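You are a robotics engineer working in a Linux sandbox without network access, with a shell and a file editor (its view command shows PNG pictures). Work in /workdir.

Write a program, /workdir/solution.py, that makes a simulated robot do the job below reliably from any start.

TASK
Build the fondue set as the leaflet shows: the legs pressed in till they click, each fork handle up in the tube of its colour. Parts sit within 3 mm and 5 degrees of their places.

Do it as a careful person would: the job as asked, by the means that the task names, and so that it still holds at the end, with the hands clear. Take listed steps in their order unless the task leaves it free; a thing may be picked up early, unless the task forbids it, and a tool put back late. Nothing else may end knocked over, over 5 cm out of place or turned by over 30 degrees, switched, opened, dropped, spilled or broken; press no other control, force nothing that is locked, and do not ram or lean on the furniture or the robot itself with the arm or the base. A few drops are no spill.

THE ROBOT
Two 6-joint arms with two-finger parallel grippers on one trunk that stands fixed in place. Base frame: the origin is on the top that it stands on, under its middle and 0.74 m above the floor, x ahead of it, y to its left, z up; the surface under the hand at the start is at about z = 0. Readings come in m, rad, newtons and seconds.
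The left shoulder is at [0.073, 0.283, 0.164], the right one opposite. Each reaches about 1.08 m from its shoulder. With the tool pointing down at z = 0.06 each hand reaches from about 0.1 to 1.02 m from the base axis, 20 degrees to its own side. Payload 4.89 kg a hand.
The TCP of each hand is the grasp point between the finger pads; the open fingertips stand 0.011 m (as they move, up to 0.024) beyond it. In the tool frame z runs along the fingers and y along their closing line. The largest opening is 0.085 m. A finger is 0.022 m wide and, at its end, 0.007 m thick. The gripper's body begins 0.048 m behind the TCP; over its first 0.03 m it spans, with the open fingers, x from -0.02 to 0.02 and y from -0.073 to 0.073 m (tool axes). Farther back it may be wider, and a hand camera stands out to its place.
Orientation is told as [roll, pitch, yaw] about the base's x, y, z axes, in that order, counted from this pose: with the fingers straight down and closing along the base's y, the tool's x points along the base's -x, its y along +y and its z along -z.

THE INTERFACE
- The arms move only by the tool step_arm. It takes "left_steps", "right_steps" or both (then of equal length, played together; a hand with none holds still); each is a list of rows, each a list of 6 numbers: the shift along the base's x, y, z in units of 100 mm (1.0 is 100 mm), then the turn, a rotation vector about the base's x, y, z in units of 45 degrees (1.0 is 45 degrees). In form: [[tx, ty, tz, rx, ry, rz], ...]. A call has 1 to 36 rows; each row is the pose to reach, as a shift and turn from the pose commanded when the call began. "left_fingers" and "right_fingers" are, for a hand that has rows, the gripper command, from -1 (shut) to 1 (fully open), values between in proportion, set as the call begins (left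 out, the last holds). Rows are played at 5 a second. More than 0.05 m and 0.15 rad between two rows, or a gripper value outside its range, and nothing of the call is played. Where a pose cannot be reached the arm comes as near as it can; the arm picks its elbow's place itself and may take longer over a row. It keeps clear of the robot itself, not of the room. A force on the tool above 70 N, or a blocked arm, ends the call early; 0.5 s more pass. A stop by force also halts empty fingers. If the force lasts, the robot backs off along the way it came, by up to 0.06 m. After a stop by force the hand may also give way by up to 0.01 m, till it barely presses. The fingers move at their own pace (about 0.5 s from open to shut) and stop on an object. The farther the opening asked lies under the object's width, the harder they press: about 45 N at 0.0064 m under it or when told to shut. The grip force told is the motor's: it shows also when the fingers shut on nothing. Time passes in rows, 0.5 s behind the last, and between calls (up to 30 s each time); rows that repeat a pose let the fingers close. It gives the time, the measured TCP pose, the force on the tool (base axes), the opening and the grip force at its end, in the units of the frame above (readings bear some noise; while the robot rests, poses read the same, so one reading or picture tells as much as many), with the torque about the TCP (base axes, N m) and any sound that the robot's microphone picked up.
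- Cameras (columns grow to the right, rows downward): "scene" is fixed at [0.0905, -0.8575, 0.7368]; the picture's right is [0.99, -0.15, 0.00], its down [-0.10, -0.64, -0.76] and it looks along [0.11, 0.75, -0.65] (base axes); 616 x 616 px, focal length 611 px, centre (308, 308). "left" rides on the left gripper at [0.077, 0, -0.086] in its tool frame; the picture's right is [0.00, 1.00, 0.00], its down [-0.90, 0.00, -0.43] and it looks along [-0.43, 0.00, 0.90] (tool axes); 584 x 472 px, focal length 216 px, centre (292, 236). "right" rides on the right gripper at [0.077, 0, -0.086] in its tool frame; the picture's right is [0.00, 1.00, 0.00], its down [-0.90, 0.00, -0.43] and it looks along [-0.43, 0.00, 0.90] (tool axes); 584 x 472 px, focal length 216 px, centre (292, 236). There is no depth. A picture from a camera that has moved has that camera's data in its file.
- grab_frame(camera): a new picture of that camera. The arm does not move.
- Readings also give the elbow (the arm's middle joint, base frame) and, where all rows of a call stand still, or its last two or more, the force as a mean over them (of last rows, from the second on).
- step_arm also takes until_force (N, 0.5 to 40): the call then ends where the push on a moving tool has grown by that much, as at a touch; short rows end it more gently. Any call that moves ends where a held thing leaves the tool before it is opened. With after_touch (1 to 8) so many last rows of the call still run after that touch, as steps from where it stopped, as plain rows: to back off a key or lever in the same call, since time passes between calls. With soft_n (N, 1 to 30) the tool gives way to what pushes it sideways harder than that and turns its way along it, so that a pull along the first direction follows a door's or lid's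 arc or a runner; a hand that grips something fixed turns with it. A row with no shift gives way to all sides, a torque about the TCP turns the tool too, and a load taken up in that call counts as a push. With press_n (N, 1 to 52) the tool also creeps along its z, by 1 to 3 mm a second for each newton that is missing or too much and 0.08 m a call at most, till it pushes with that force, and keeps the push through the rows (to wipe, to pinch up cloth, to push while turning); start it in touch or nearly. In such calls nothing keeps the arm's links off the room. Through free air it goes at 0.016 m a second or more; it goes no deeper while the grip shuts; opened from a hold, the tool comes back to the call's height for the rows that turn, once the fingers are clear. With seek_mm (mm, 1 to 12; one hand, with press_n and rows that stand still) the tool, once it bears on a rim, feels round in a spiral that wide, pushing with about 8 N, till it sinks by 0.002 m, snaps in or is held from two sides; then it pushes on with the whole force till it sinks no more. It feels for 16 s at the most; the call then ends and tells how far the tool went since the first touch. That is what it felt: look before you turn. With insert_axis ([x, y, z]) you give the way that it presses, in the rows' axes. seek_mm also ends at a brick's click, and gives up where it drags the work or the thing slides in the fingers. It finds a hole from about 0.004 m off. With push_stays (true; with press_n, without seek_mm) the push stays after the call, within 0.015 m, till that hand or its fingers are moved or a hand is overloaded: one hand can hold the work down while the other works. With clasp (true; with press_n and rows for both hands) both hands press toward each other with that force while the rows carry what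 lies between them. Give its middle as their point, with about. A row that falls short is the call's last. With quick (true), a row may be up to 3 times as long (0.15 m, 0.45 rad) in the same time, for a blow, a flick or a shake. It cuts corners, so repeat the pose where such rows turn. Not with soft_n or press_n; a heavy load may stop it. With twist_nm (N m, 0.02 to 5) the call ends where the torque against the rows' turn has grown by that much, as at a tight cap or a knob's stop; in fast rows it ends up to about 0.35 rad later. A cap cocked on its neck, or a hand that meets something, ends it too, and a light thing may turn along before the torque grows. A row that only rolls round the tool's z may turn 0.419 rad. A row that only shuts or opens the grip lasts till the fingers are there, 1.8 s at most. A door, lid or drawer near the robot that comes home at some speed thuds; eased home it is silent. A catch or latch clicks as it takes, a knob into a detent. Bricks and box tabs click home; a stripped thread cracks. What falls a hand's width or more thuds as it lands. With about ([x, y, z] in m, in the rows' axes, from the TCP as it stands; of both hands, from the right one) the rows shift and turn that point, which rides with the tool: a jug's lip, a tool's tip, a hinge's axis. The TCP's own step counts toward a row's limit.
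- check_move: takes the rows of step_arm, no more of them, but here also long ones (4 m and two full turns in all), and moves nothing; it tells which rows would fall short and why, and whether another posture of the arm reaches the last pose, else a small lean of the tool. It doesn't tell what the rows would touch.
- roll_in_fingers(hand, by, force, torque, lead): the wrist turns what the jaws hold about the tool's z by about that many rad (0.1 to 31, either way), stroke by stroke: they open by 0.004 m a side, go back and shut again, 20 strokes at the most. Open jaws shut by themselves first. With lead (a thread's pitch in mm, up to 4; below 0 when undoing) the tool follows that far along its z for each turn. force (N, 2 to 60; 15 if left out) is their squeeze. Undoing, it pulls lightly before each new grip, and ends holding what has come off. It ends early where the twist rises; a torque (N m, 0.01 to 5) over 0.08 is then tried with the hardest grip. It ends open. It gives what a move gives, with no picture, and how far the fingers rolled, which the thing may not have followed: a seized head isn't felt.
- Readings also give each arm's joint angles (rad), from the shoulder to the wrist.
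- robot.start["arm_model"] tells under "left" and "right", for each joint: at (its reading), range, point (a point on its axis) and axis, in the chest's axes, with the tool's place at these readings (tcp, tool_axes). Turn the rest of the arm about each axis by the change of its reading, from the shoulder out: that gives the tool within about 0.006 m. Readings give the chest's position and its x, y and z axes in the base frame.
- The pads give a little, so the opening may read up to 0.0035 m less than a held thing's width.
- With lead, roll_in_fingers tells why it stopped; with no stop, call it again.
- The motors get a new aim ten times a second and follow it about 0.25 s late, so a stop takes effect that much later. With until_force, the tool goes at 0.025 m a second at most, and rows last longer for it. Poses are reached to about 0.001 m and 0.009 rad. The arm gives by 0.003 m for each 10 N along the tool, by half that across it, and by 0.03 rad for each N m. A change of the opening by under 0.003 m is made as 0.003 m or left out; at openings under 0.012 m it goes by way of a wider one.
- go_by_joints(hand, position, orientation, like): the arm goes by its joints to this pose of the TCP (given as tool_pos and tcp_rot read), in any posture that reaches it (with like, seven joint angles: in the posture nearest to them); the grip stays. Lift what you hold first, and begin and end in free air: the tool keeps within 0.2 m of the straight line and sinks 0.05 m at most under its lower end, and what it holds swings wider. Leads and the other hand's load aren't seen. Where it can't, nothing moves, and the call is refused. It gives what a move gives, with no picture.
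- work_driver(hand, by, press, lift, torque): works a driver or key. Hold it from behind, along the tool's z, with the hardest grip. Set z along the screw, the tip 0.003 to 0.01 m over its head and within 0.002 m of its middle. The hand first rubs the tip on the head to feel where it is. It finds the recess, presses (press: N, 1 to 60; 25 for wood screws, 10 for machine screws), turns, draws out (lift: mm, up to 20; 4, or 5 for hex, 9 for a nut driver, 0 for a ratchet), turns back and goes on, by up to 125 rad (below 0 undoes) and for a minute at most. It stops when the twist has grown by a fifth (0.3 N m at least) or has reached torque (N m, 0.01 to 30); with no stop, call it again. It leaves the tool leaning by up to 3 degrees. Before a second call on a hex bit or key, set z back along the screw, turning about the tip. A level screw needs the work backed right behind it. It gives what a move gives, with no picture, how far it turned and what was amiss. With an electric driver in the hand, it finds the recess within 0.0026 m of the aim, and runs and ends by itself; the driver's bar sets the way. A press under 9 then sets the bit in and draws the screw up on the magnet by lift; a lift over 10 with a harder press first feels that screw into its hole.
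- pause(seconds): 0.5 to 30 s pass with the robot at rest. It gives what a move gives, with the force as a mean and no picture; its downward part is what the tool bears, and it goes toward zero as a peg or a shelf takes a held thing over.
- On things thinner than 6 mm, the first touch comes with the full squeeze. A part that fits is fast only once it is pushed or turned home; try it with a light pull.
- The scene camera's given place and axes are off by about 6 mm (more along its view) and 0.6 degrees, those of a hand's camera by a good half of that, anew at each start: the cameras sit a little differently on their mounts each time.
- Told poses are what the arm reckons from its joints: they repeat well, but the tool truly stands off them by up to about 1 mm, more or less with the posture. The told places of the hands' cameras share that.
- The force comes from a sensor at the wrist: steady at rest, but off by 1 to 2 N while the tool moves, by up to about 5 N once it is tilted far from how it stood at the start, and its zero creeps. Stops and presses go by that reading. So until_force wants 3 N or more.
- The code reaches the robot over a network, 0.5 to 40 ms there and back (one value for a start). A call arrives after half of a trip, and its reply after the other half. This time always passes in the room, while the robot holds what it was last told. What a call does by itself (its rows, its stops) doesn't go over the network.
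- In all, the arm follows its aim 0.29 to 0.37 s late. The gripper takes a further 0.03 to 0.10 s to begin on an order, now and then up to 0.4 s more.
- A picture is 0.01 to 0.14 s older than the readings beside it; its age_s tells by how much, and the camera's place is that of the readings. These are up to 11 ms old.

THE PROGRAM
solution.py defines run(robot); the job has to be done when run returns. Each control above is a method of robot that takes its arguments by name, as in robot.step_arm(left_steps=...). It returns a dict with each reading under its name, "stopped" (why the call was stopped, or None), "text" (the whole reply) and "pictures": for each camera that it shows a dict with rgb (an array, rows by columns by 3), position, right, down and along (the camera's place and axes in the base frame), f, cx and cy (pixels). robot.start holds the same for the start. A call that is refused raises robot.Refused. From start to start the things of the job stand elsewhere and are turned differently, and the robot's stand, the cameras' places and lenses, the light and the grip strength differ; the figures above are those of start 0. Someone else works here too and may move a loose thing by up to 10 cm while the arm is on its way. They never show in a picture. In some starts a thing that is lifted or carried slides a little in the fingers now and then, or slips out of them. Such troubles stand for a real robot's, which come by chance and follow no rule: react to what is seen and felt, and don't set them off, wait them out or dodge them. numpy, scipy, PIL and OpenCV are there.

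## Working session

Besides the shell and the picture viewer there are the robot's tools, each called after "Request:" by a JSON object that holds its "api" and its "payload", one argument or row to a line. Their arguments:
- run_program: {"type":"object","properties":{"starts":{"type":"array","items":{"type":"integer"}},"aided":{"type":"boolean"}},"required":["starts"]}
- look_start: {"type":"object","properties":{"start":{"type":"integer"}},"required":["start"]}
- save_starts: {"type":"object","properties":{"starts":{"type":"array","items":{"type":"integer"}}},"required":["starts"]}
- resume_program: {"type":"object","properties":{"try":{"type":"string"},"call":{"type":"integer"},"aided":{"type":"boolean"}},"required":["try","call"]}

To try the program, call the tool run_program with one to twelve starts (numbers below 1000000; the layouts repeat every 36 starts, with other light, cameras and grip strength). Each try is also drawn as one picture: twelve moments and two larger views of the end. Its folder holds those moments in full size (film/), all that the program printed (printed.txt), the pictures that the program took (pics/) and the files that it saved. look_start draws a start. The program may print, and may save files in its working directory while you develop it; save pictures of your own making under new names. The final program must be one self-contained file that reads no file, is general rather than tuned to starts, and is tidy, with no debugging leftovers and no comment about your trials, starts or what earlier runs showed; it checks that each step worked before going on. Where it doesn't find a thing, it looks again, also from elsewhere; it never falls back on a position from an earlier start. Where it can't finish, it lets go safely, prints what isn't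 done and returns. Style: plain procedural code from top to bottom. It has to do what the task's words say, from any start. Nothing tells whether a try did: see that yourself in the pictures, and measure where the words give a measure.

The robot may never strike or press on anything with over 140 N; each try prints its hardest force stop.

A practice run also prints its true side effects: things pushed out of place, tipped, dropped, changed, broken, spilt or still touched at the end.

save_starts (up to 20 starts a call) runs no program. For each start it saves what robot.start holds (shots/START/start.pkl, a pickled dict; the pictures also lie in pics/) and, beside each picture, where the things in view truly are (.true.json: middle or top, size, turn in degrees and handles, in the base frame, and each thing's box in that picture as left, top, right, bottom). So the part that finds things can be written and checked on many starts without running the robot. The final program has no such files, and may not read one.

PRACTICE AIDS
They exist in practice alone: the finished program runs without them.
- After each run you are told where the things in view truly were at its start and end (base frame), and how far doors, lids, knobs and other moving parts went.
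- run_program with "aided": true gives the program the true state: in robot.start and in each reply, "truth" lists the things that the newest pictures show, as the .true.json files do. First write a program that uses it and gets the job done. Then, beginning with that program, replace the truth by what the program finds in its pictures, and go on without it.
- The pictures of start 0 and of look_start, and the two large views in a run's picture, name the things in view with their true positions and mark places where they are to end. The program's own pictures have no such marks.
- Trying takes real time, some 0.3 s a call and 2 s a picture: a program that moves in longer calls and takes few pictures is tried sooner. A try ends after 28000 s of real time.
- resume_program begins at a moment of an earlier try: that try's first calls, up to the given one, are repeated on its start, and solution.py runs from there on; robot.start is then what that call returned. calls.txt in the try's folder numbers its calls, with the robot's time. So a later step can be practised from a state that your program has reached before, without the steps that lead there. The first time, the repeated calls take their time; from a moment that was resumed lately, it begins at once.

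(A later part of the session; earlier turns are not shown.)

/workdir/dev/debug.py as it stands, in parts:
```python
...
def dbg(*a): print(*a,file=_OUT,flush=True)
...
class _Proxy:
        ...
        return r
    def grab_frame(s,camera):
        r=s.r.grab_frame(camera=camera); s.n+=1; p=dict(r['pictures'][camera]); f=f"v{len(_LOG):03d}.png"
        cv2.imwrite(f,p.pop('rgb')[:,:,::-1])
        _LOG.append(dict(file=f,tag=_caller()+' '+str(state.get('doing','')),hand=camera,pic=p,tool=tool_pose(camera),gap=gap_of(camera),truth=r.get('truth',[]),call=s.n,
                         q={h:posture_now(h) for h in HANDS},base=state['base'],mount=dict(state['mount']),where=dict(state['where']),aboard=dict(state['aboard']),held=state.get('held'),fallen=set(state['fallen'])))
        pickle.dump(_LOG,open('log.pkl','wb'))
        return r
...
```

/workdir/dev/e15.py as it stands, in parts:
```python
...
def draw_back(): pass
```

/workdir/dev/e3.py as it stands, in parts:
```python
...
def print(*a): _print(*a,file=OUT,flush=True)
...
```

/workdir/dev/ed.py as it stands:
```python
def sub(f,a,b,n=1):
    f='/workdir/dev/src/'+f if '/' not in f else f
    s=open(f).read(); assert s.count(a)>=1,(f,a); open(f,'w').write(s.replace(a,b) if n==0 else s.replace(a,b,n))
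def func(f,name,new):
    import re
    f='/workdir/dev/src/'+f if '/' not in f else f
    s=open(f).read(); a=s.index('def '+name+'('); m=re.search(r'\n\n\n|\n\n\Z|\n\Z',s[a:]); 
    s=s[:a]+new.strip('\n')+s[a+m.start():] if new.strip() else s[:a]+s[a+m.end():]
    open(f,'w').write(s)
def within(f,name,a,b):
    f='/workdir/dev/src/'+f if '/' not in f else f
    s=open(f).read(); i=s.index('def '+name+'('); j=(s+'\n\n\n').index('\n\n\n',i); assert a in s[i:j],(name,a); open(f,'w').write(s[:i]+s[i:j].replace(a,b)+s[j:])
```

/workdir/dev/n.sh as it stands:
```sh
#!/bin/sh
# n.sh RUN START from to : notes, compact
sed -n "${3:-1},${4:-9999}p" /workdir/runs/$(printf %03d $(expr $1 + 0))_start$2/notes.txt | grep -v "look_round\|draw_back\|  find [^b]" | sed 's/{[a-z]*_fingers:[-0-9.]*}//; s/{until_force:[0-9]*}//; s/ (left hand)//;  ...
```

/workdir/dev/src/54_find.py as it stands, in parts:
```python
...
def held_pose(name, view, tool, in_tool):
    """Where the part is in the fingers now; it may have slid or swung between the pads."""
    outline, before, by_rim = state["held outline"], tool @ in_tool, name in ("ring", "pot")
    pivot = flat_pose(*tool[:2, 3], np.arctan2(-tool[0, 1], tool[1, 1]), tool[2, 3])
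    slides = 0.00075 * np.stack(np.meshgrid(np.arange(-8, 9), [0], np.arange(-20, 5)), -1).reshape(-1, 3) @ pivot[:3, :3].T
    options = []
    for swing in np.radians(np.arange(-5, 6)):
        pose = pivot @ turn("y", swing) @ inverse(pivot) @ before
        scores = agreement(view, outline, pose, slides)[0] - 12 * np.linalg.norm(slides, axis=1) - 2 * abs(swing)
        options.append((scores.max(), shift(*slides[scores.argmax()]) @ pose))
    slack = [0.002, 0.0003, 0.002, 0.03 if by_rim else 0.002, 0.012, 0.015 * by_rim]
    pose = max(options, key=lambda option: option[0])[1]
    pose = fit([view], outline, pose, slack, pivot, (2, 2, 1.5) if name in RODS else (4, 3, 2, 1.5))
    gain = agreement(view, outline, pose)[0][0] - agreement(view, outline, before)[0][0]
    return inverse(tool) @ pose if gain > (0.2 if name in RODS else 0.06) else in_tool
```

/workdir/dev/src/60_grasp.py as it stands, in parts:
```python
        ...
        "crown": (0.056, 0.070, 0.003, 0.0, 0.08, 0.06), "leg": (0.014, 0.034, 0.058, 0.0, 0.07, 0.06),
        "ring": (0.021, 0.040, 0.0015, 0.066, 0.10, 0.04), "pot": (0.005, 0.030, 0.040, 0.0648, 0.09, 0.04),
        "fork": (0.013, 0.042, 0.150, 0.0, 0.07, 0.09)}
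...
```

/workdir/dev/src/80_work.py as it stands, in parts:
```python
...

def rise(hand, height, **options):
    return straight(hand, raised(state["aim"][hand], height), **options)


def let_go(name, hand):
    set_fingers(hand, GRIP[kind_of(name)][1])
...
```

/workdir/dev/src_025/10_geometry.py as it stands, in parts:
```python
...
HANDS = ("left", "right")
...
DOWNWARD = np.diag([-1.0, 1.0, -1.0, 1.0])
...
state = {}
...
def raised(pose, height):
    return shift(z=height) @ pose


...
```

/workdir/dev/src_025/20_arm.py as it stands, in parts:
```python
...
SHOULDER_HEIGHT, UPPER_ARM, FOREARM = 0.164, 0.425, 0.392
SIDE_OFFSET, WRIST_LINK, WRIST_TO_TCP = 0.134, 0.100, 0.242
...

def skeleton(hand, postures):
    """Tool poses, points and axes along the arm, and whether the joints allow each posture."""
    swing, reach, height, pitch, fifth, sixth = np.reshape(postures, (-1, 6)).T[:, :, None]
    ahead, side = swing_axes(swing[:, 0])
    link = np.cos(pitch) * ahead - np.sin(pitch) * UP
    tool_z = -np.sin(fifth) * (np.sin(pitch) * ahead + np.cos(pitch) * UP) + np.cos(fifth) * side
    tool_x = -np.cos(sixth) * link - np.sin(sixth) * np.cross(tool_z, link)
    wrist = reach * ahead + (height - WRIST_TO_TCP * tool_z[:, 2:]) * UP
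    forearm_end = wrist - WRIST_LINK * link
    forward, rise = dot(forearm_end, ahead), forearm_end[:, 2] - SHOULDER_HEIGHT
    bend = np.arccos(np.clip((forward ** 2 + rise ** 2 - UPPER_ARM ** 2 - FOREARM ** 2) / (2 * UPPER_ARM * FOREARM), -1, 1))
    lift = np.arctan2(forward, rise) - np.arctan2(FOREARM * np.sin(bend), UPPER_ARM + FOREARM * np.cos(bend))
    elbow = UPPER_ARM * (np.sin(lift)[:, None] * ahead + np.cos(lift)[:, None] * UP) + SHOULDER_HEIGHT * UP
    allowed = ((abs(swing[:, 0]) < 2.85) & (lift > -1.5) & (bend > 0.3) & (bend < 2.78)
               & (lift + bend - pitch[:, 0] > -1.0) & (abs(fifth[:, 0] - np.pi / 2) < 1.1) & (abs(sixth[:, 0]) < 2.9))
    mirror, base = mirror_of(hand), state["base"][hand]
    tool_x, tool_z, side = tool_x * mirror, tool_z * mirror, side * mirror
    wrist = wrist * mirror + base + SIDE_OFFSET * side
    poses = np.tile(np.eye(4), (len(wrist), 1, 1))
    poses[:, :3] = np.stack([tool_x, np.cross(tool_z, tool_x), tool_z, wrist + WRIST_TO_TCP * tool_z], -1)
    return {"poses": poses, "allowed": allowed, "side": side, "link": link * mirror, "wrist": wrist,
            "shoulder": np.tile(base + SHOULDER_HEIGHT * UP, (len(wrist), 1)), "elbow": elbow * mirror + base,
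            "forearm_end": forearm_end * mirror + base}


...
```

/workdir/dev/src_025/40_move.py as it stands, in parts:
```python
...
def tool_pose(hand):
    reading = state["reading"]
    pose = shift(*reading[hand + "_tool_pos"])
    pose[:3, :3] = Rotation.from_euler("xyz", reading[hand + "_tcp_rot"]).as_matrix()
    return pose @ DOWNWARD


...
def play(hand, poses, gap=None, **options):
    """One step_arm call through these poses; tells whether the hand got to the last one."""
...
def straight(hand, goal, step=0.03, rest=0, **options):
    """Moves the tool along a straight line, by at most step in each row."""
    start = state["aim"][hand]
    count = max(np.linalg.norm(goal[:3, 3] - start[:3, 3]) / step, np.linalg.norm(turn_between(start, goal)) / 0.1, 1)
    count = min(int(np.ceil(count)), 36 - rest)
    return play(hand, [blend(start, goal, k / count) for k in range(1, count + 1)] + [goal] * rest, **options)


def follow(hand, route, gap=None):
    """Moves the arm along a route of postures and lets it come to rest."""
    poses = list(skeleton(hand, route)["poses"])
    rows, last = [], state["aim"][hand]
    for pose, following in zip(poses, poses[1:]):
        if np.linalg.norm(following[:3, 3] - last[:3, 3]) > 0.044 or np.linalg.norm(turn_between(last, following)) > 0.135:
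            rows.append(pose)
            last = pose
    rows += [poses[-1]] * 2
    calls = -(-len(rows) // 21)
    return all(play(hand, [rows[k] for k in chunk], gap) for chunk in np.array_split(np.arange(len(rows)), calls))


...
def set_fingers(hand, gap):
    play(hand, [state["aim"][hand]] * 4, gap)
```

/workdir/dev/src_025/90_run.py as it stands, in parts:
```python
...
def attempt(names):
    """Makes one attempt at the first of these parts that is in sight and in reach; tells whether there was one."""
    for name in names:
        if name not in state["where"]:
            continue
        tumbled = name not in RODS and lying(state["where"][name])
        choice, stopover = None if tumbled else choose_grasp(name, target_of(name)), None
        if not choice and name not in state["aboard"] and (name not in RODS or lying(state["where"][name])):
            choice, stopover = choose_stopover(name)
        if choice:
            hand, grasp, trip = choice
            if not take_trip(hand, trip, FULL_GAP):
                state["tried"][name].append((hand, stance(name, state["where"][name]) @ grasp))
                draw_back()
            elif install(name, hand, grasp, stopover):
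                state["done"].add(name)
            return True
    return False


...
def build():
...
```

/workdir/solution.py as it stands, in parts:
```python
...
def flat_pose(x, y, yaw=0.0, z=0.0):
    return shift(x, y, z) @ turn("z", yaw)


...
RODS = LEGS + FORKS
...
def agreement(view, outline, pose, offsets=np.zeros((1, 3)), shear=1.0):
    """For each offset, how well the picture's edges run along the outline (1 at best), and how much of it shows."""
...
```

View /tmp/f.jpg

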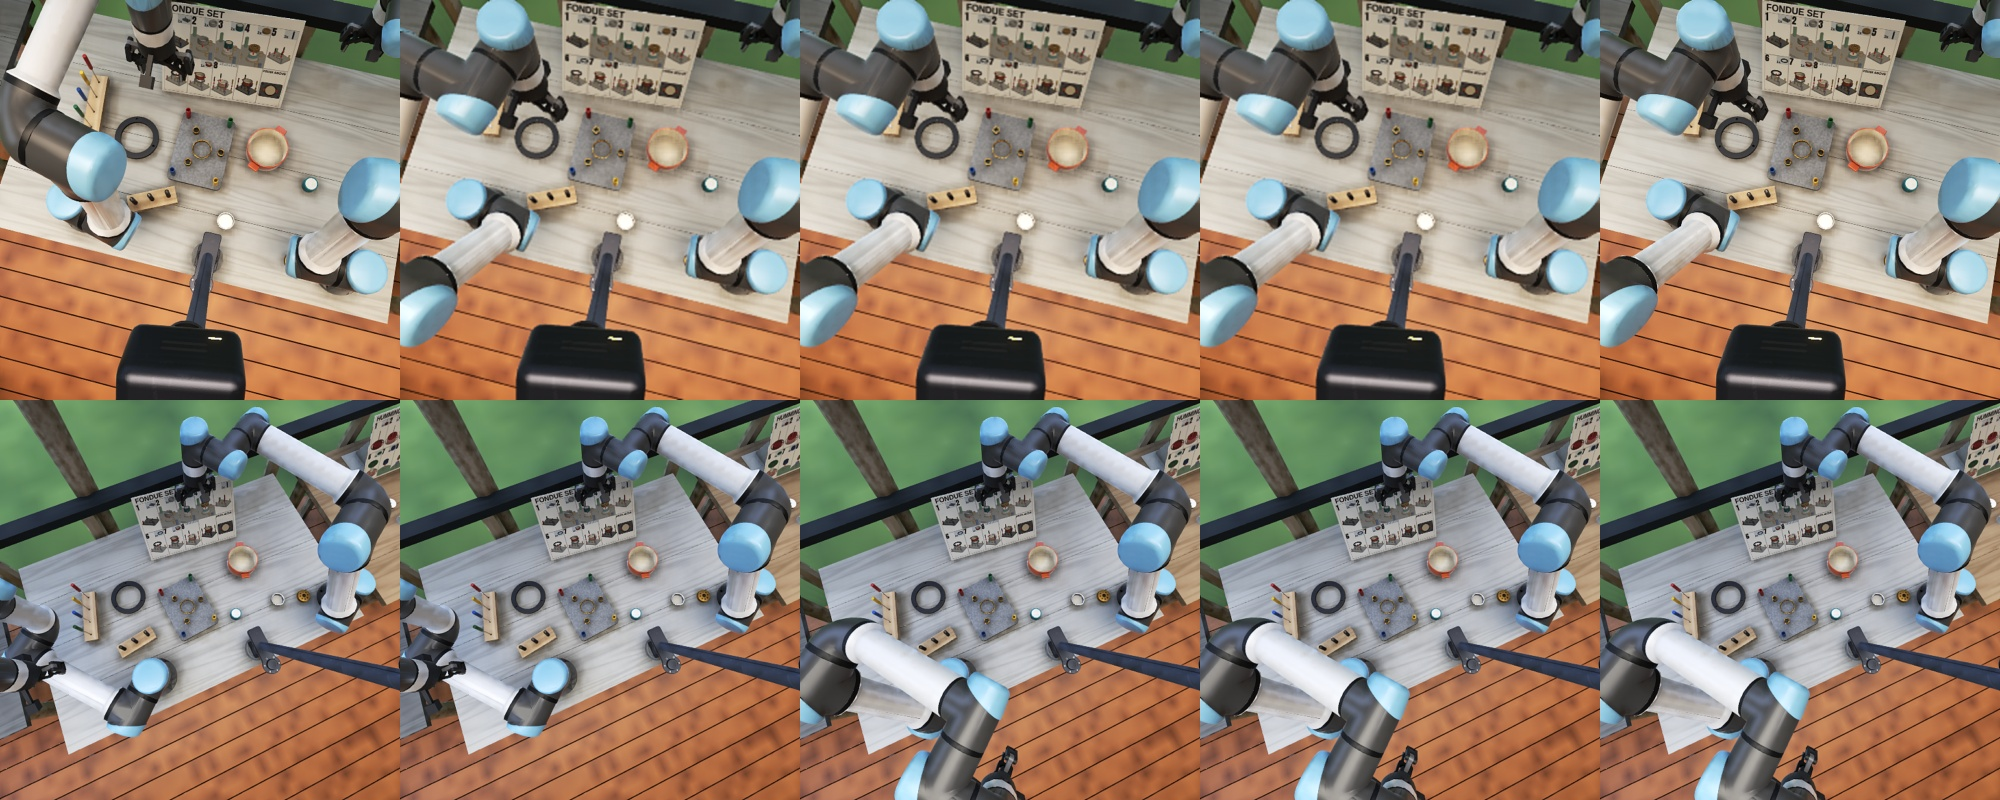

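```bash
cd /workdir && cat > /tmp/e.py <<'E'
exec(open('/workdir/dev/ed.py').read())
sub('20_arm.py','def skeleton(hand, postures):','''def posture_at(joints):
    """The posture that these joint angles give, whichever way round the shoulder and the wrist are."""
    swing, lift, _, bend, wrist, fifth, sixth = joints
    pitch = lift + bend - wrist
    reach = UPPER_ARM * np.sin(lift) + FOREARM * np.sin(lift + bend) + WRIST_LINK * np.cos(pitch)
    height = SHOULDER_HEIGHT + UPPER_ARM * np.cos(lift) + FOREARM * np.cos(lift + bend) - WRIST_LINK * np.sin(pitch)
    return np.array([swing, reach, height - WRIST_TO_TCP * np.sin(fifth) * np.cos(pitch), pitch, fifth, sixth])


def skeleton(hand, postures):''')
func('80_work.py','rise','')
sub('40_move.py','def follow(hand','''def rise(hand, height, **options):
    return straight(hand, raised(state["aim"][hand], height), **options)


def follow(hand''')
sub('40_move.py','''    play(hand, [state["aim"][hand]] * 4, gap)
''','''    play(hand, [state["aim"][hand]] * 4, gap)


def faces_forward(hand):
    """Whether the arm neither reaches back over its shoulder nor has its wrist flipped; all plans take that for granted."""
    _, reach, _, _, fifth, _ = posture_at(state["reading"][hand + "_joint angles"])
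    return reach > 0 and fifth > 0


def unfold(hand):
    """Brings the arm to face forward, high up and in short hops that leave its first joint alone; tells whether that worked."""
    if faces_forward(hand):
        return True
    rise(hand, 0.15)
    swing, lift, _, bend, wrist, fifth, sixth = state["reading"][hand + "_joint angles"]
    aloft = [swing, -0.2, 0.0, 1.25, max(wrist + 1.05 - lift - bend, -1.0), fifth, sixth]
    for joints in np.linspace(aloft, [swing, -0.2, 0.0, 1.25, 1.05, np.pi / 2, 0.0], 4):
        pose = skeleton(hand, posture_at(joints))["poses"][0] @ DOWNWARD
        angles = Rotation.from_matrix(pose[:3, :3]).as_euler("xyz")
        try:
            state["reading"] = state["robot"].go_by_joints(hand=hand, position=pose[:3, 3].tolist(),
                                                           orientation=angles.tolist(), like=joints.tolist())
        except state["robot"].Refused:
            continue
        state["aim"][hand] = tool_pose(hand)
    return faces_forward(hand)
''')
sub('90_run.py','''    build()
    draw_back()
''','''    if all(unfold(hand) for hand in HANDS):
        build()
        draw_back()
''')
sub('/workdir/dev/debug.py','''    def grab_frame(s,camera):''','''    def go_by_joints(s,**k):
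        try: r=s.r.go_by_joints(**k)
        except s.Refused as e: dbg('REFUSED joints',e); raise
        s.n+=1; dbg('   joints',k['hand'],r['time'],np.round(k['like'],2).tolist(),'->',r[k['hand']+'_joint angles'],r['stopped']); return r
    def grab_frame(s,camera):''')
E
python3 /tmp/e.py; sh dev/build.sh debug; grep -h "out of reach" runs/02[3-6]_start{74,75,47,85}/notes.txt 2>/dev/null | cut -c1-300; grep -n "start_up\|def run\|joint" dev/sim2.py | head
```

```text
1834 solution.py
   #66 attempt:1551 r t=144.5 p=[0.1241, -0.2963, 0.2062] F=[0.0, -0.6, 1.4] g=0.0851 {right_fingers:1} ["right hand out of reach, approached as far as the arm can: row 10 (row 10: the arm would meet the robot's body; short by 0.005 m and 0.017 rad)"]
   #68 attempt:1551 r t=161.5 p=[0.2078, -0.4375, 0.1299] F=[-0.2, -0.3, 0.2] g=0.0853 {right_fingers:1} ["right hand out of reach, approached as far as the arm can: row 16 (row 16: the arm would meet the robot's body; short by 0.005 m and 0.0 rad)"]
   #72 attempt:1551 r t=174.6 p=[0.2077, -0.4381, 0.1339] F=[-0.4, -0.1, 0.7] g=0.0853 {right_fingers:1} ["right hand out of reach, approached as far as the arm can: row 17 (row 17: the arm would meet the robot's body; short by 0.009 m and 0.0 rad)"]
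   #202 grip:1415 l t=505.4 p=[0.0837, -0.295, 0.093] F=[0.1, 0.6, 0.5] g=0.0704 {until_force:8} ['left hand out of reach, approached as far as the arm can: row 1 (row 1: the arm would meet the other arm; short by 0.005 m and 0.0 rad)']
   #209 grip:1415 l t=513.5 p=[0.0856, -0.2949, 0.0917] F=[0.1, 0.6, 0.6] g=0.0704 {until_force:8} ['left hand out of reach, approached as far as the arm can: row 1 (row 1: the arm would meet the other arm; short by 0.004 m and 0.0 rad)']
   #216 grip:1415 l t=522.3 p=[0.084, -0.2955, 0.0926] F=[-0.6, 0.3, 0.7] g=0.0704 {until_force:8} ['left hand out of reach, approached as far as the arm can: row 1 (row 1: the arm would meet the other arm; short by 0.005 m and 0.0 rad)']
   #53 grip:1445 r t=122.2 p=[0.2016, -0.5178, 0.1236] F=[0.1, -0.3, -0.2] g=0.0641 {right_fingers:0.5059} ["right hand out of reach, approached as far as the arm can: row 1 (row 1: the arm would meet the robot's body; short by 0.008 m and 0.0 rad)"]
59:    r=R(); r.start=pickle.load(open(f'/workdir/shots/{seed%20}/start.pkl','rb')); start_up(r); state['calls']=0
```

Request:
{"api": "run_program", "payload": {
  "starts": [110,152,254],
  "aided": true
}}

```text
start 110: the program ran to its end; ended at 989 s after 548 calls; force stops 0; side effects: none; picture: runs/031_start110/film.png
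truly, at the start (base frame, m): basalt board middle [0.284, 0.196, 0.036], turned -175.0 degrees; burner cup middle [0.152, -0.18, 0.012], turned -61.0 degrees; fuel tin middle [0.169, 0.018, 0.016], turned -135.0 degrees; flame crown middle [0.122, -0.297, 0.009], turned -148.0 degrees; stand ring middle [0.436, 0.419, 0.005], turned -100.0 degrees; enamel caquelon middle [0.373, -0.111, 0.035], turned -17.0 degrees; green dipping fork middle [0.334, 0.614, 0.101], turned -103.0 degrees; blue dipping fork middle [0.387, 0.601, 0.101], turned -103.0 degrees; yellow dipping fork middle [0.441, 0.588, 0.101], turned -103.0 degrees; red dipping fork middle [0.495, 0.576, 0.101], turned -103.0 degrees; stand leg middle [0.219, 0.505, 0.057], turned 98.0 degrees; stand leg middle [0.227, 0.45, 0.057], turned 98.0 degrees; stand leg middle [0.235, 0.396, 0.057], turned 98.0 degrees; leaflet middle [0.633, 0.04, 0.133], turned -96.0 degrees; leg rack middle [0.227, 0.45, 0.016], turned -82.0 degrees; fork rack middle [0.414, 0.595, 0.016], turned -13.0 degrees
truly, at the end (base frame, m): basalt board middle [0.284, 0.196, 0.036], turned -175.0 degrees; stand ring middle [0.284, 0.196, 0.109], turned -176.0 degrees; enamel caquelon middle [0.284, 0.196, 0.137], turned 5.0 degrees; green dipping fork middle [0.393, 0.132, 0.109], turned -174.0 degrees; blue dipping fork middle [0.173, 0.259, 0.109], turned 111.0 degrees; yellow dipping fork middle [0.184, 0.115, 0.109], turned 171.0 degrees; red dipping fork middle [0.382, 0.276, 0.109], turned -127.0 degrees; stand leg middle [0.224, 0.224, 0.065], turned 75.0 degrees; stand leg middle [0.338, 0.234, 0.065], turned 28.0 degrees
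The fondue set is built.

start 152: the program ran to its end; ended at 1369 s after 671 calls; force stops 0; side effects: none; picture: runs/031_start152/film.png
truly, at the start (base frame, m): basalt board middle [0.349, 0.103, 0.036], turned 180.0 degrees; burner cup middle [0.131, -0.031, 0.012], turned 106.0 degrees; fuel tin middle [0.315, -0.276, 0.016], turned -79.0 degrees; flame crown middle [0.056, -0.271, 0.009], turned -39.0 degrees; stand ring middle [0.342, 0.331, 0.005], turned -75.0 degrees; enamel caquelon middle [0.39, -0.108, 0.035], turned 156.0 degrees; green dipping fork middle [0.335, 0.485, 0.101], turned -82.0 degrees; blue dipping fork middle [0.39, 0.493, 0.101], turned -82.0 degrees; yellow dipping fork middle [0.444, 0.5, 0.101], turned -82.0 degrees; red dipping fork middle [0.499, 0.507, 0.101], turned -82.0 degrees; stand leg middle [0.118, 0.269, 0.057], turned 118.0 degrees; stand leg middle [0.142, 0.22, 0.057], turned 116.0 degrees; stand leg middle [0.166, 0.17, 0.057], turned 116.0 degrees; leaflet middle [0.644, 0.089, 0.133], turned -86.0 degrees
truly, at the end (base frame, m): basalt board middle [0.349, 0.103, 0.036], turned 180.0 degrees; stand ring middle [0.349, 0.103, 0.109], turned -60.0 degrees; enamel caquelon middle [0.349, 0.102, 0.137], turned 179.0 degrees; green dipping fork middle [0.454, 0.031, 0.109], turned -155.0 degrees; blue dipping fork middle [0.244, 0.175, 0.109], turned -143.0 degrees; yellow dipping fork middle [0.244, 0.031, 0.109], turned -159.0 degrees; red dipping fork middle [0.454, 0.174, 0.109], turned -128.0 degrees; stand leg middle [0.292, 0.136, 0.065], turned 103.0 degrees; stand leg middle [0.349, 0.037, 0.065], turned 123.0 degrees; leg rack middle [0.142, 0.22, 0.016], turned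 -64.0 degrees
The fondue set is built.

start 254: the program ran to its end; ended at 934 s after 504 calls; force stops 0; side effects: none; picture: runs/031_start254/film.png
truly, at the start (base frame, m): basalt board middle [0.284, 0.196, 0.036], turned -175.0 degrees; burner cup middle [0.153, -0.18, 0.012], turned -61.0 degrees; fuel tin middle [0.169, 0.018, 0.016], turned -135.0 degrees; flame crown middle [0.122, -0.297, 0.009], turned -148.0 degrees; stand ring middle [0.435, 0.419, 0.005], turned -100.0 degrees; enamel caquelon middle [0.373, -0.111, 0.035], turned -17.0 degrees; green dipping fork middle [0.334, 0.614, 0.101], turned -103.0 degrees; blue dipping fork middle [0.387, 0.601, 0.101], turned -103.0 degrees; yellow dipping fork middle [0.441, 0.588, 0.101], turned -103.0 degrees; red dipping fork middle [0.494, 0.576, 0.101], turned -103.0 degrees; stand leg middle [0.219, 0.505, 0.057], turned 98.0 degrees; stand leg middle [0.227, 0.45, 0.057], turned 98.0 degrees; stand leg middle [0.235, 0.396, 0.057], turned 98.0 degrees; leaflet middle [0.633, 0.04, 0.133], turned -96.0 degrees; leg rack middle [0.227, 0.45, 0.016], turned -82.0 degrees; fork rack middle [0.414, 0.595, 0.016], turned -13.0 degrees
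truly, at the end (base frame, m): basalt board middle [0.284, 0.196, 0.036], turned -175.0 degrees; stand ring middle [0.284, 0.197, 0.109], turned -175.0 degrees; enamel caquelon middle [0.284, 0.197, 0.137], turned 5.0 degrees; green dipping fork middle [0.394, 0.134, 0.109], turned -174.0 degrees; blue dipping fork middle [0.173, 0.259, 0.109], turned 83.0 degrees; yellow dipping fork middle [0.184, 0.116, 0.109], turned 171.0 degrees; red dipping fork middle [0.38, 0.278, 0.109], turned -129.0 degrees; stand leg middle [0.224, 0.224, 0.065], turned 43.0 degrees
The fondue set is built.
```

```bash
cd /workdir
rm -rf dev/src_031; cp -r dev/src dev/src_031; OPENBLAS_NUM_THREADS=1 python3 dev/s.py 31 | cut -c1-520; grep -h "joints" runs/031_start*/notes.txt | cut -c1-170; grep -h "leant" runs/026_start*/notes.txt runs/031_start*/notes.txt | head -5 | cut -c1-250; W=170 sh dev/n.sh 26 88 294 326
```

```text
110 n=548 t=989.2 cpu 73.39 S@6 r r r r|cup:r|tin:r short@155|cro:l|fir:r|sec:r12|thi:l12 slid10@275 seek@282|rin:l|pot:l|gre:l t|gre:r ttt|gre:l|red:l ttt|yel:l t|yel:r tt|yel:l t|yel:r tt|yel:l t|yel:r tt|yel:l t|blu:l12|gre:l|red:l|yel:r|pot:r|blu:r 
    FINAL cup 0.0/0 tin 0.0/0 cro 1.0/0 rin 0.0/0 caq 0.0/0/y0 gre 2.4/0 blu 0.4/0 yel 1.7/0 red 0.9/0 The fondue set is built.
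152 n=671 t=1369.2 cpu 141.9 S@6 r|cup:r|tin:r SLIP@80 FAIL@70 S@85 r i0.37 stopover|tin:r125 none@120 FAIL@119 S@123 r i0.72 stopover|tin:r90 FAIL@155 S@172 r stopover|tin:l45 SLIP@209 FAIL@201 S@214 r i0.58 stopover none@250 FAIL@246 S@255 r i0.57 stopover FAIL@287 S@304 r|tin:r|cro:l|fir:r SLIP@405 FAIL@394 S@410 r i0.85|fir:l|sec:r|thi:r|rin:l|pot:r|gre:l t|gre:r t|gre:l ttt|gre:r t|gre:l|red:l t|yel:l ttt|yel:r tt|yel:l t|blu:l|gre:r|red:l|yel:l|pot:l|blu:l 
    FINAL cup 1.0/0 tin 1.4/0 cro 1.0/0 rin 0.0/0 caq 1.0/0/y-1 gre 0.0/0 blu 0.0/0 yel 0.0/0 red 1.0/0 The fondue set is built.
254 n=504 t=934.4 cpu 70.18 S@6 r r r r|cup:r|tin:r short@161|cro:l|fir:l24|sec:r|thi:r12|rin:l|pot:l|gre:l t|gre:r t|gre:l t|gre:r t|gre:l tt|gre:r t|gre:l|red:l|yel:l t|yel:r|blu:l12 t|blu:r ttt|gre:r|red:r|yel:l|pot:r|blu:r 
    FINAL cup 0.0/0 tin 1.4/0 cro 1.4/0 rin 1.0/0 caq 1.0/0/y0 gre 1.0/0 blu 0.4/0 yel 1.9/0 red 2.6/1 The fondue set is built.
   joints left 3.7 [2.46, -0.2, 0.0, 1.25, 1.05, 1.57, 2.46] -> [2.457, -0.195, 0.0, 1.244, 1.044, 1.571, 2.457] None
   joints left 5.5 [2.46, -0.2, 0.0, 1.25, 1.05, 1.57, 1.64] -> [2.457, -0.199, 0.0, 1.25, 1.051, 1.571, 1.642] None
   joints left 7.3 [2.46, -0.2, 0.0, 1.25, 1.05, 1.57, 0.82] -> [2.457, -0.201, 0.0, 1.251, 1.052, 1.571, 0.817] None
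   joints left 9.1 [2.46, -0.2, 0.0, 1.25, 1.05, 1.57, 0.0] -> [2.457, -0.201, 0.0, 1.251, 1.052, 1.569, -0.003] None
   joints left 3.9 [0.25, -0.2, 0.0, 1.25, 4.19, -1.57, -2.89] -> [0.248, -0.202, 0.0, 1.251, 4.191, -1.569, -2.894] None
   joints left 6.0 [0.25, -0.2, 0.0, 1.25, 3.14, -0.52, -1.93] -> [0.248, -0.197, 0.0, 1.243, 3.149, -0.525, -1.918] None
   joints left 8.1 [0.25, -0.2, 0.0, 1.25, 2.1, 0.52, -0.96] -> [0.246, -0.202, 0.0, 1.257, 2.11, 0.522, -0.956] None
   joints left 10.1 [0.25, -0.2, 0.0, 1.25, 1.05, 1.57, 0.0] -> [0.244, -0.204, 0.0, 1.255, 1.054, 1.566, -0.007] None
   joints left 3.8 [2.46, -0.2, 0.0, 1.25, 1.05, 1.57, 2.46] -> [2.457, -0.199, 0.0, 1.248, 1.049, 1.571, 2.457] None
   joints left 5.5 [2.46, -0.2, 0.0, 1.25, 1.05, 1.57, 1.64] -> [2.459, -0.201, 0.0, 1.251, 1.052, 1.571, 1.639] None
   joints left 7.2 [2.46, -0.2, 0.0, 1.25, 1.05, 1.57, 0.82] -> [2.459, -0.201, 0.0, 1.253, 1.052, 1.569, 0.82] None
   joints left 9.0 [2.46, -0.2, 0.0, 1.25, 1.05, 1.57, 0.0] -> [2.457, -0.201, 0.0, 1.253, 1.052, 1.569, 0.0] None
>>> install [pot right <-53.9 -36.0 64.1 y-56.2 l180.0> None]
locate pot v62 score 0.74 <396.3 -372.6 0.0 y-87.6 l0.0> ERR 0.3 0.4 0.0 yaw -0.6
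#214 grip:1445 r t=395.1 p=[0.358 -0.3202 0.1439] F=[-0.2 0.2 0.4] g=0.0305  
#215 grip:1446 r t=399.4 p=[0.358 -0.3204 0.0641] F=[0.0 0.2 0.4] g=0.0305  
locate pot v63 score 0.56 <396.3 -372.8 0.0 y-87.6 l0.0> ERR 0.3 0.2 0.0 yaw -0.6
#217 grip:1456 r t=401.2 p=[0.3585 -0.3205 0.0655] F=[-0.5 1.0 3.0] g=0.0035  
locate pot v64 score 0.59 <395.9 -372.1 0.0 y-87.6 l0.0> ERR 0.9 -0.1 -1.0 yaw 0.4 tilt 1
grip [pot right <-53.9 -36.0 64.1 y-56.2 l180.0> v62] -> <0.2 -63.1 66.1 y-56.2 l179.5>  
#219 lift_out:1479 r t=403.6 p=[0.3579 -0.3199 0.1541] F=[-0.2 -0.1 -3.6] g=0.0045  
lift_out [pot right] -> True  
#220 carry:1497 r t=406.3 p=[0.3004 -0.0431 0.2068] F=[-0.1 0.1 -1.3] g=0.0035  
held_pose pot v65 score -0.00 -> -0.00  <339.7 -93.3 141.3 y-85.6 l0.1> ERR 2.6 -3.3 32.3 yaw 0.4 tilt 7
board v65 True score 0.31 share 0.25 ERR 0.7 0.3 -0.3 yaw 0.3
#222 put:1536 r t=407.6 p=[0.3001 -0.0431 0.2033] F=[0.0 0.3 -1.8] g=0.0035  ['stopped in row 3
#223 rise:1400 r t=408.6 p=[0.3002 -0.0432 0.2135] F=[0.3 0.3 -2.3] g=0.0035  
#224 carry:1497 r t=409.6 p=[0.3005 -0.0423 0.2084] F=[-1.9 0.9 1.9] g=0.0035  
held_pose pot v66 score 0.04 -> 0.04  <339.7 -92.9 143.2 y-85.7 l0.3> ERR 3.7 -4.8 35.2 yaw 0.3 tilt 9
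board v66 True score 0.31 share 0.25 ERR 0.5 -0.0 -0.3 yaw 0.3
#226 put:1536 r t=410.8 p=[0.3005 -0.0422 0.2083] F=[-0.4 0.7 -1.3] g=0.0035  ['stopped in row 2
#227 rise:1400 r t=411.9 p=[0.3006 -0.0425 0.2179] F=[0.4 -0.1 -2.9] g=0.0035  
#228 carry:1497 r t=412.9 p=[0.3002 -0.0422 0.2088] F=[-0.8 2.4 0.8] g=0.0035  
held_pose pot v67 score 0.03 -> 0.03  <339.3 -92.2 143.0 y-85.6 l0.2> ERR 3.4 -4.3 35.0 yaw 0.4 tilt 9
board v67 True score 0.32 share 0.25 ERR 0.5 -0.1 -0.3 yaw 0.3
#230 put:1536 r t=414.1 p=[0.3003 -0.0425 0.2088] F=[-0.7 1.4 0.0] g=0.0035  ['stopped in row 2
#231 rise:1400 r t=415.1 p=[0.3009 -0.0433 0.2191] F=[0.1 -0.1 -0.3] g=0.0  ['stopped in row 2: the held thing left the tool; the commanded pose is now the measured one']
#232 let_go:1404 r t=416.8 p=[0.3009 -0.0433 0.219] F=[0.0 0.3 -0.6] g=0.03  
#233 rise:1400 r t=418.4 p=[0.3007 -0.0434 0.289] F=[-0.3 0.3 0.1] g=0.03  
put [pot right <0.2 -63.1 66.1 y-56.2 l179.5>] -> False  
<<< install  -> False  (1.3s)
>>> survey [[pot]]
```

```bash
cd /workdir && cat > /tmp/b.py <<'E'
import glob,re,collections,numpy as np
np.set_printoptions(precision=1,suppress=True)
R=[]
for f in sorted(glob.glob('/workdir/runs/0[123]*_start*/notes.txt')):
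    run=f.split('/')[3]
    if int(run[:3]) not in (17,22,23,26,31,20,21): continue
    seen=False
    for l in open(f):
        if l.startswith('>>> install'): seen=False
        m=re.match(r'\s*held_pose (.*?) (v\d+) score ([-\d.]+) -> ([-\d.]+) (SLID \[.*?\])?.*ERR ([-\d.]+) ([-\d.]+) ([-\d.]+)(.*)',l)
        if m and m[1].split()[-1] in ('leg','fork') and not seen:
            e=np.array([float(m[k]) for k in (6,7,8)]); s=np.array(eval(m[5][5:])) if m[5] else np.zeros(3)
            if m[5]: seen=True
            b=e-s
            if m[5] or float(m[3])<.25 or np.hypot(*b[:2])>2.5: R.append((m[1].split()[-1],float(m[3]),float(m[4]),run,m[2],b,e,m[9]))
for r in sorted(R,key=lambda r:r[:2]): print(*r[:5],'before',r[5],'after',r[6],r[7])
E
python3 /tmp/b.py
```

```text
fork -0.04 0.61 017_start37 v111 before [ 0.6 -0.6  1.2] after [  4.1 -12.4   4.8]  tilt 2
fork 0.05 0.49 023_start82 v124 before [ 1.2 -0.3  1.7] after [ 0.7 -0.4 -1.6]  tilt 0
fork 0.09 0.56 020_start43 v121 before [7.5 4.5 2.1] after [0.6 0.7 4.6]  tilt 3
fork 0.21 0.21 031_start254 v134 before [ 0.1 -1.1 -0.1] after [ 0.1 -1.1 -0.1]  tilt 0
fork 0.24 0.52 022_start48 v140 before [1.9 0.3 0.3] after [ 0.7  0.6 -1.3]  tilt 0
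fork 0.24 0.52 026_start115 v94 before [-0.8  1.  -0.2] after [-0.7 -0.3  0.1]  tilt 0
fork 0.29 0.53 022_start50 v99 before [-0.3  0.7  0.6] after [-0.6  2.1  0.1]  tilt 0
fork 0.3 0.52 023_start82 v159 before [ 1.  -0.7  0.4] after [-0.4  0.6 -1.4]  tilt 0
fork 0.3 0.51 031_start110 v167 before [ 0.9 -0.3  0.3] after [ 0.   0.1 -0.7]  tilt 0
fork 0.31 0.65 026_start86 v94 before [ 0.2  0.6 -1. ] after [-1.4 -0.7  0.2]  tilt 0
fork 0.33 0.57 026_start87 v76 before [0.2 1.  0.7] after [-0.6  0.8  1.8]  tilt 0
fork 0.34 0.59 017_start41 v111 before [ 1.3 -0.7 -0.4] after [ 2.8 -0.2 -2.2]  tilt 0
fork 0.34 0.77 023_start74 v64 before [ 0.3 -0.3  2.5] after [0.6 0.5 0.1]  tilt 0
fork 0.37 0.69 026_start89 v73 before [0.2 1.1 1.6] after [-0.8  0.2 -1.4]  tilt 0
fork 0.38 0.63 026_start115 v113 before [-0.9  0.3 -0.2] after [-0.4 -0.8  0.1]  tilt 0
fork 0.39 0.63 026_start109 v65 before [-0.1 -0.5  1.4] after [-0.3 -0.3  0.5]  tilt 0
fork 0.4 0.62 026_start88 v87 before [ 0.3 -0.4 -0.3] after [-0.2  0.2 -1.1]  tilt 1
fork 0.42 0.64 023_start81 v153 before [-0.2  0.9  0.1] after [-0.9 -0.   0.2]  tilt 0
fork 0.44 0.71 026_start86 v65 before [ 0.1  0.7 -0.4] after [ 0.6 -0.7 -0.3]  tilt 0
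fork 0.45 0.67 022_start53 v84 before [-1.   1.3 -0.6] after [-1.3  0.3  0.4]  tilt 0
fork 0.48 0.69 026_start89 v95 before [0.1 0.7 0.5] after [-1.   0.7  0. ]  tilt 0
fork 0.48 0.71 031_start152 v139 before [-0.5  1.9  1.2] after [-0.8  1.  -0.3]  tilt 0
fork 0.51 0.73 023_start80 v103 before [ 0.2 -0.   0.4] after [-0.7 -0.9  0.1]  tilt 0
fork 0.53 0.74 023_start83 v131 before [ 0.3  0.6 -0.2] after [ 0.5 -0.9  0.3]  tilt 0
fork 0.75 0.75 023_start54 v105 before [-2.1  1.6  0.2] after [-2.1  1.6  0.2]  tilt 0
leg -0.23 0.86 026_start89 v42 before [ 0.1 -0.2 16.9] after [-1.1 -0.6  2. ]  tilt 0
leg 0.25 0.72 023_start82 v49 before [-0.4 -0.4  0.7] after [ 1.2 -0.9 -3.1]  tilt 0
leg 0.25 0.86 026_start85 v46 before [ 0.1 -0.5  2.5] after [-1.1 -1.2  1.7]  tilt 0
leg 0.3 0.7 017_start38 v47 before [0.9 0.  0.2] after [  2.6  -0.5 -11. ]  tilt 0
leg 0.35 0.74 026_start115 v40 before [-0.6  0.6 -0.1] after [ 2.7 -3.1 -3.2]  tilt 0
leg 0.4 0.74 022_start51 v34 before [-0.2 -0.2  0.6] after [ 0.8 -0.5 -0.9]  tilt 0
leg 0.44 0.76 022_start50 v46 before [ 0.5 -0.   0.2] after [ 2.4  3.4 -3.3]  tilt 0
leg 0.44 0.77 026_start88 v54 before [0.2 0.1 1.7] after [-0.3  0.7  1. ]  tilt 0
leg 0.46 0.78 020_start43 v40 before [ 0.6 -0.8  1.2] after [ 1.2 -2.   0. ]  tilt 0
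leg 0.5 0.83 022_start52 v34 before [-0.6 -0.6  0.4] after [ 1.2 -1.5 -1.5]  tilt 0
leg 0.51 0.82 022_start52 v46 before [-0.5 -0.1  0.7] after [ 0.3 -2.2 -1.4]  tilt 0
leg 0.52 0.8 020_start42 v45 before [ 1.4  0.1 -0. ] after [ 0.6 -0.1 -0.4]  tilt 1
leg 0.59 0.79 026_start115 v34 before [ 0.4 -1.  -0. ] after [ 0.2 -0.5 -0.1]  tilt 0
leg 0.59 0.82 031_start110 v60 before [0.1 0.4 0.6] after [ 5.3 -2.5 -9.1]  tilt 0
leg 0.6 0.82 026_start88 v42 before [ 0.5 -0.1  1. ] after [-0.1  0.5  0.5]  tilt 0
leg 0.6 0.84 026_start89 v55 before [0.2 0.2 0.3] after [ 2.5  2.1 -2.8]  tilt 0
leg 0.61 0.83 026_start87 v52 before [1.2 0.6 0.1] after [ 1.4  1.2 -0.9]  tilt 0
leg 0.67 0.88 026_start89 v48 before [ 0.6  0.6 -0.3] after [ 0.9  1.  -1.3]  tilt 0
```

```bash
cd /workdir && cat > /tmp/e.py <<'E'
exec(open('/workdir/dev/ed.py').read())
within('54_find.py','held_pose','''    pivot = flat_pose(''','''    score = agreement(view, outline, before)[0][0]
    if name in RODS and score > 0.2:
        # Seen nearly end on, a rod suits many poses, so it counts as slid only if it hardly shows where it was.
        return in_tool
    pivot = flat_pose(''')
sub('54_find.py','gain = agreement(view, outline, pose)[0][0] - agreement(view, outline, before)[0][0]','gain = agreement(view, outline, pose)[0][0] - score')
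sub('60_grasp.py','"pot": (0.005, 0.030, 0.040, 0.0648, 0.09, 0.04)','"pot": (0.005, 0.030, 0.040, 0.0648, 0.09, 0.06)')
E
python3 /tmp/e.py
sh dev/build.sh; awk 'length>120' solution.py | wc -l; awk 'length>140' solution.py | wc -l; python3 -m pyflakes solution.py 2>&1 | head -3; python3 -m black --version 2>&1 | head -1; python3 - <<'E'
import ast,re,collections
s=open('/workdir/solution.py').read(); t=ast.parse(s)
uses=collections.Counter(n.id for n in ast.walk(t) if isinstance(n,ast.Name) and isinstance(n.ctx,ast.Load))
for n in t.body:
    names=[n.name] if isinstance(n,ast.FunctionDef) else [x.id for x in ast.walk(n) if isinstance(x,ast.Name) and isinstance(x.ctx,ast.Store)] if isinstance(n,ast.Assign) else [a.asname or a.name for a in n.names] if isinstance(n,(ast.Import,ast.ImportFrom)) else []
    for x in names:
        if not uses[x]: print('unused',x)
    if isinstance(n,ast.FunctionDef):
        st={x.id for x in ast.walk(n) if isinstance(x,ast.Name) and isinstance(x.ctx,ast.Store)}|{a.arg for a in n.args.args}
        ld={x.id for x in ast.walk(n) if isinstance(x,ast.Name) and isinstance(x.ctx,ast.Load)}
        if st-ld-{'_'}: print(n.name,st-ld-{'_'})
        sh=st&{m.name for m in t.body if isinstance(m,ast.FunctionDef)}
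        if sh: print('shadows',n.name,sh)
E
awk 'length>120 {print FILENAME":"FNR": "$0}' dev/src/[1-4]*.py | sed 's/dev.src.//'
```

```text
1723 solution.py
81
7
python3.13: No module named pyflakes
python3.13: No module named black
unused least_squares
shadows blocks_of {'rise'}
shadows skeleton {'rise'}
shadows play {'line'}
shadows vantage {'rise'}
shadows look_closely {'rise'}
shadows calibrate {'rise'}
unused run
20_arm.py:60:     bend = np.arccos(np.clip((forward ** 2 + rise ** 2 - UPPER_ARM ** 2 - FOREARM ** 2) / (2 * UPPER_ARM * FOREARM), -1, 1))
20_arm.py:121:                            ball_row(shoulder + 0.14 * side, 0.7 * shoulder + 0.3 * arm["elbow"] + 0.14 * side, 5, 0.087)[:, 1:]], 1)
20_arm.py:129:     return (np.sqrt(np.maximum(squares - 2 * cross, 0)) - balls[..., :, None, 3] - others[..., None, :, 3]).min((-1, -2))
30_plan.py:36:     room = np.min([block_gaps(np.concatenate([shoulder_balls(arm), near[:, 10:], middle], 1), table_blocks(carried)) - 0.002,
30_plan.py:38:                    ball_gaps(whole, TRUNK) - 0.008, ball_gaps(whole, others[:5] if other is None else others) - 0.02], 0)
30_plan.py:65:             if room[1:].min() >= min(0, max(room[0], -0.03)) - 1e-4 and among_things.min() >= min(0.02, *among_things[[0, -1]]) - 0.001:
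30_plan.py:71:     """The range that the first joint can turn through before the shoulder meets something, less a margin where there is room."""
30_plan.py:89:                          for swing in swings for reach, height in ((0.36, 0.36), (0.52, 0.42), (0.22, 0.5), (0.2, 0.64))])
30_plan.py:102:         route = find_route(hand, routes[-1][-1] if routes else start, work[0], gap, load) if np.isfinite(work).all() else None
40_move.py:35:     state["clicks"] += sum("snap" in line or "click" in line for line in reply["text"].splitlines() if line.startswith("heard"))
40_move.py:60:         if np.linalg.norm(following[:3, 3] - last[:3, 3]) > 0.044 or np.linalg.norm(turn_between(last, following)) > 0.135:
40_move.py:84:     """Whether the arm neither reaches back over its shoulder nor has its wrist flipped; all plans take that for granted."""
40_move.py:90:     """Brings the arm to face forward, high up and in short hops that leave its first joint alone; tells whether that worked."""
```

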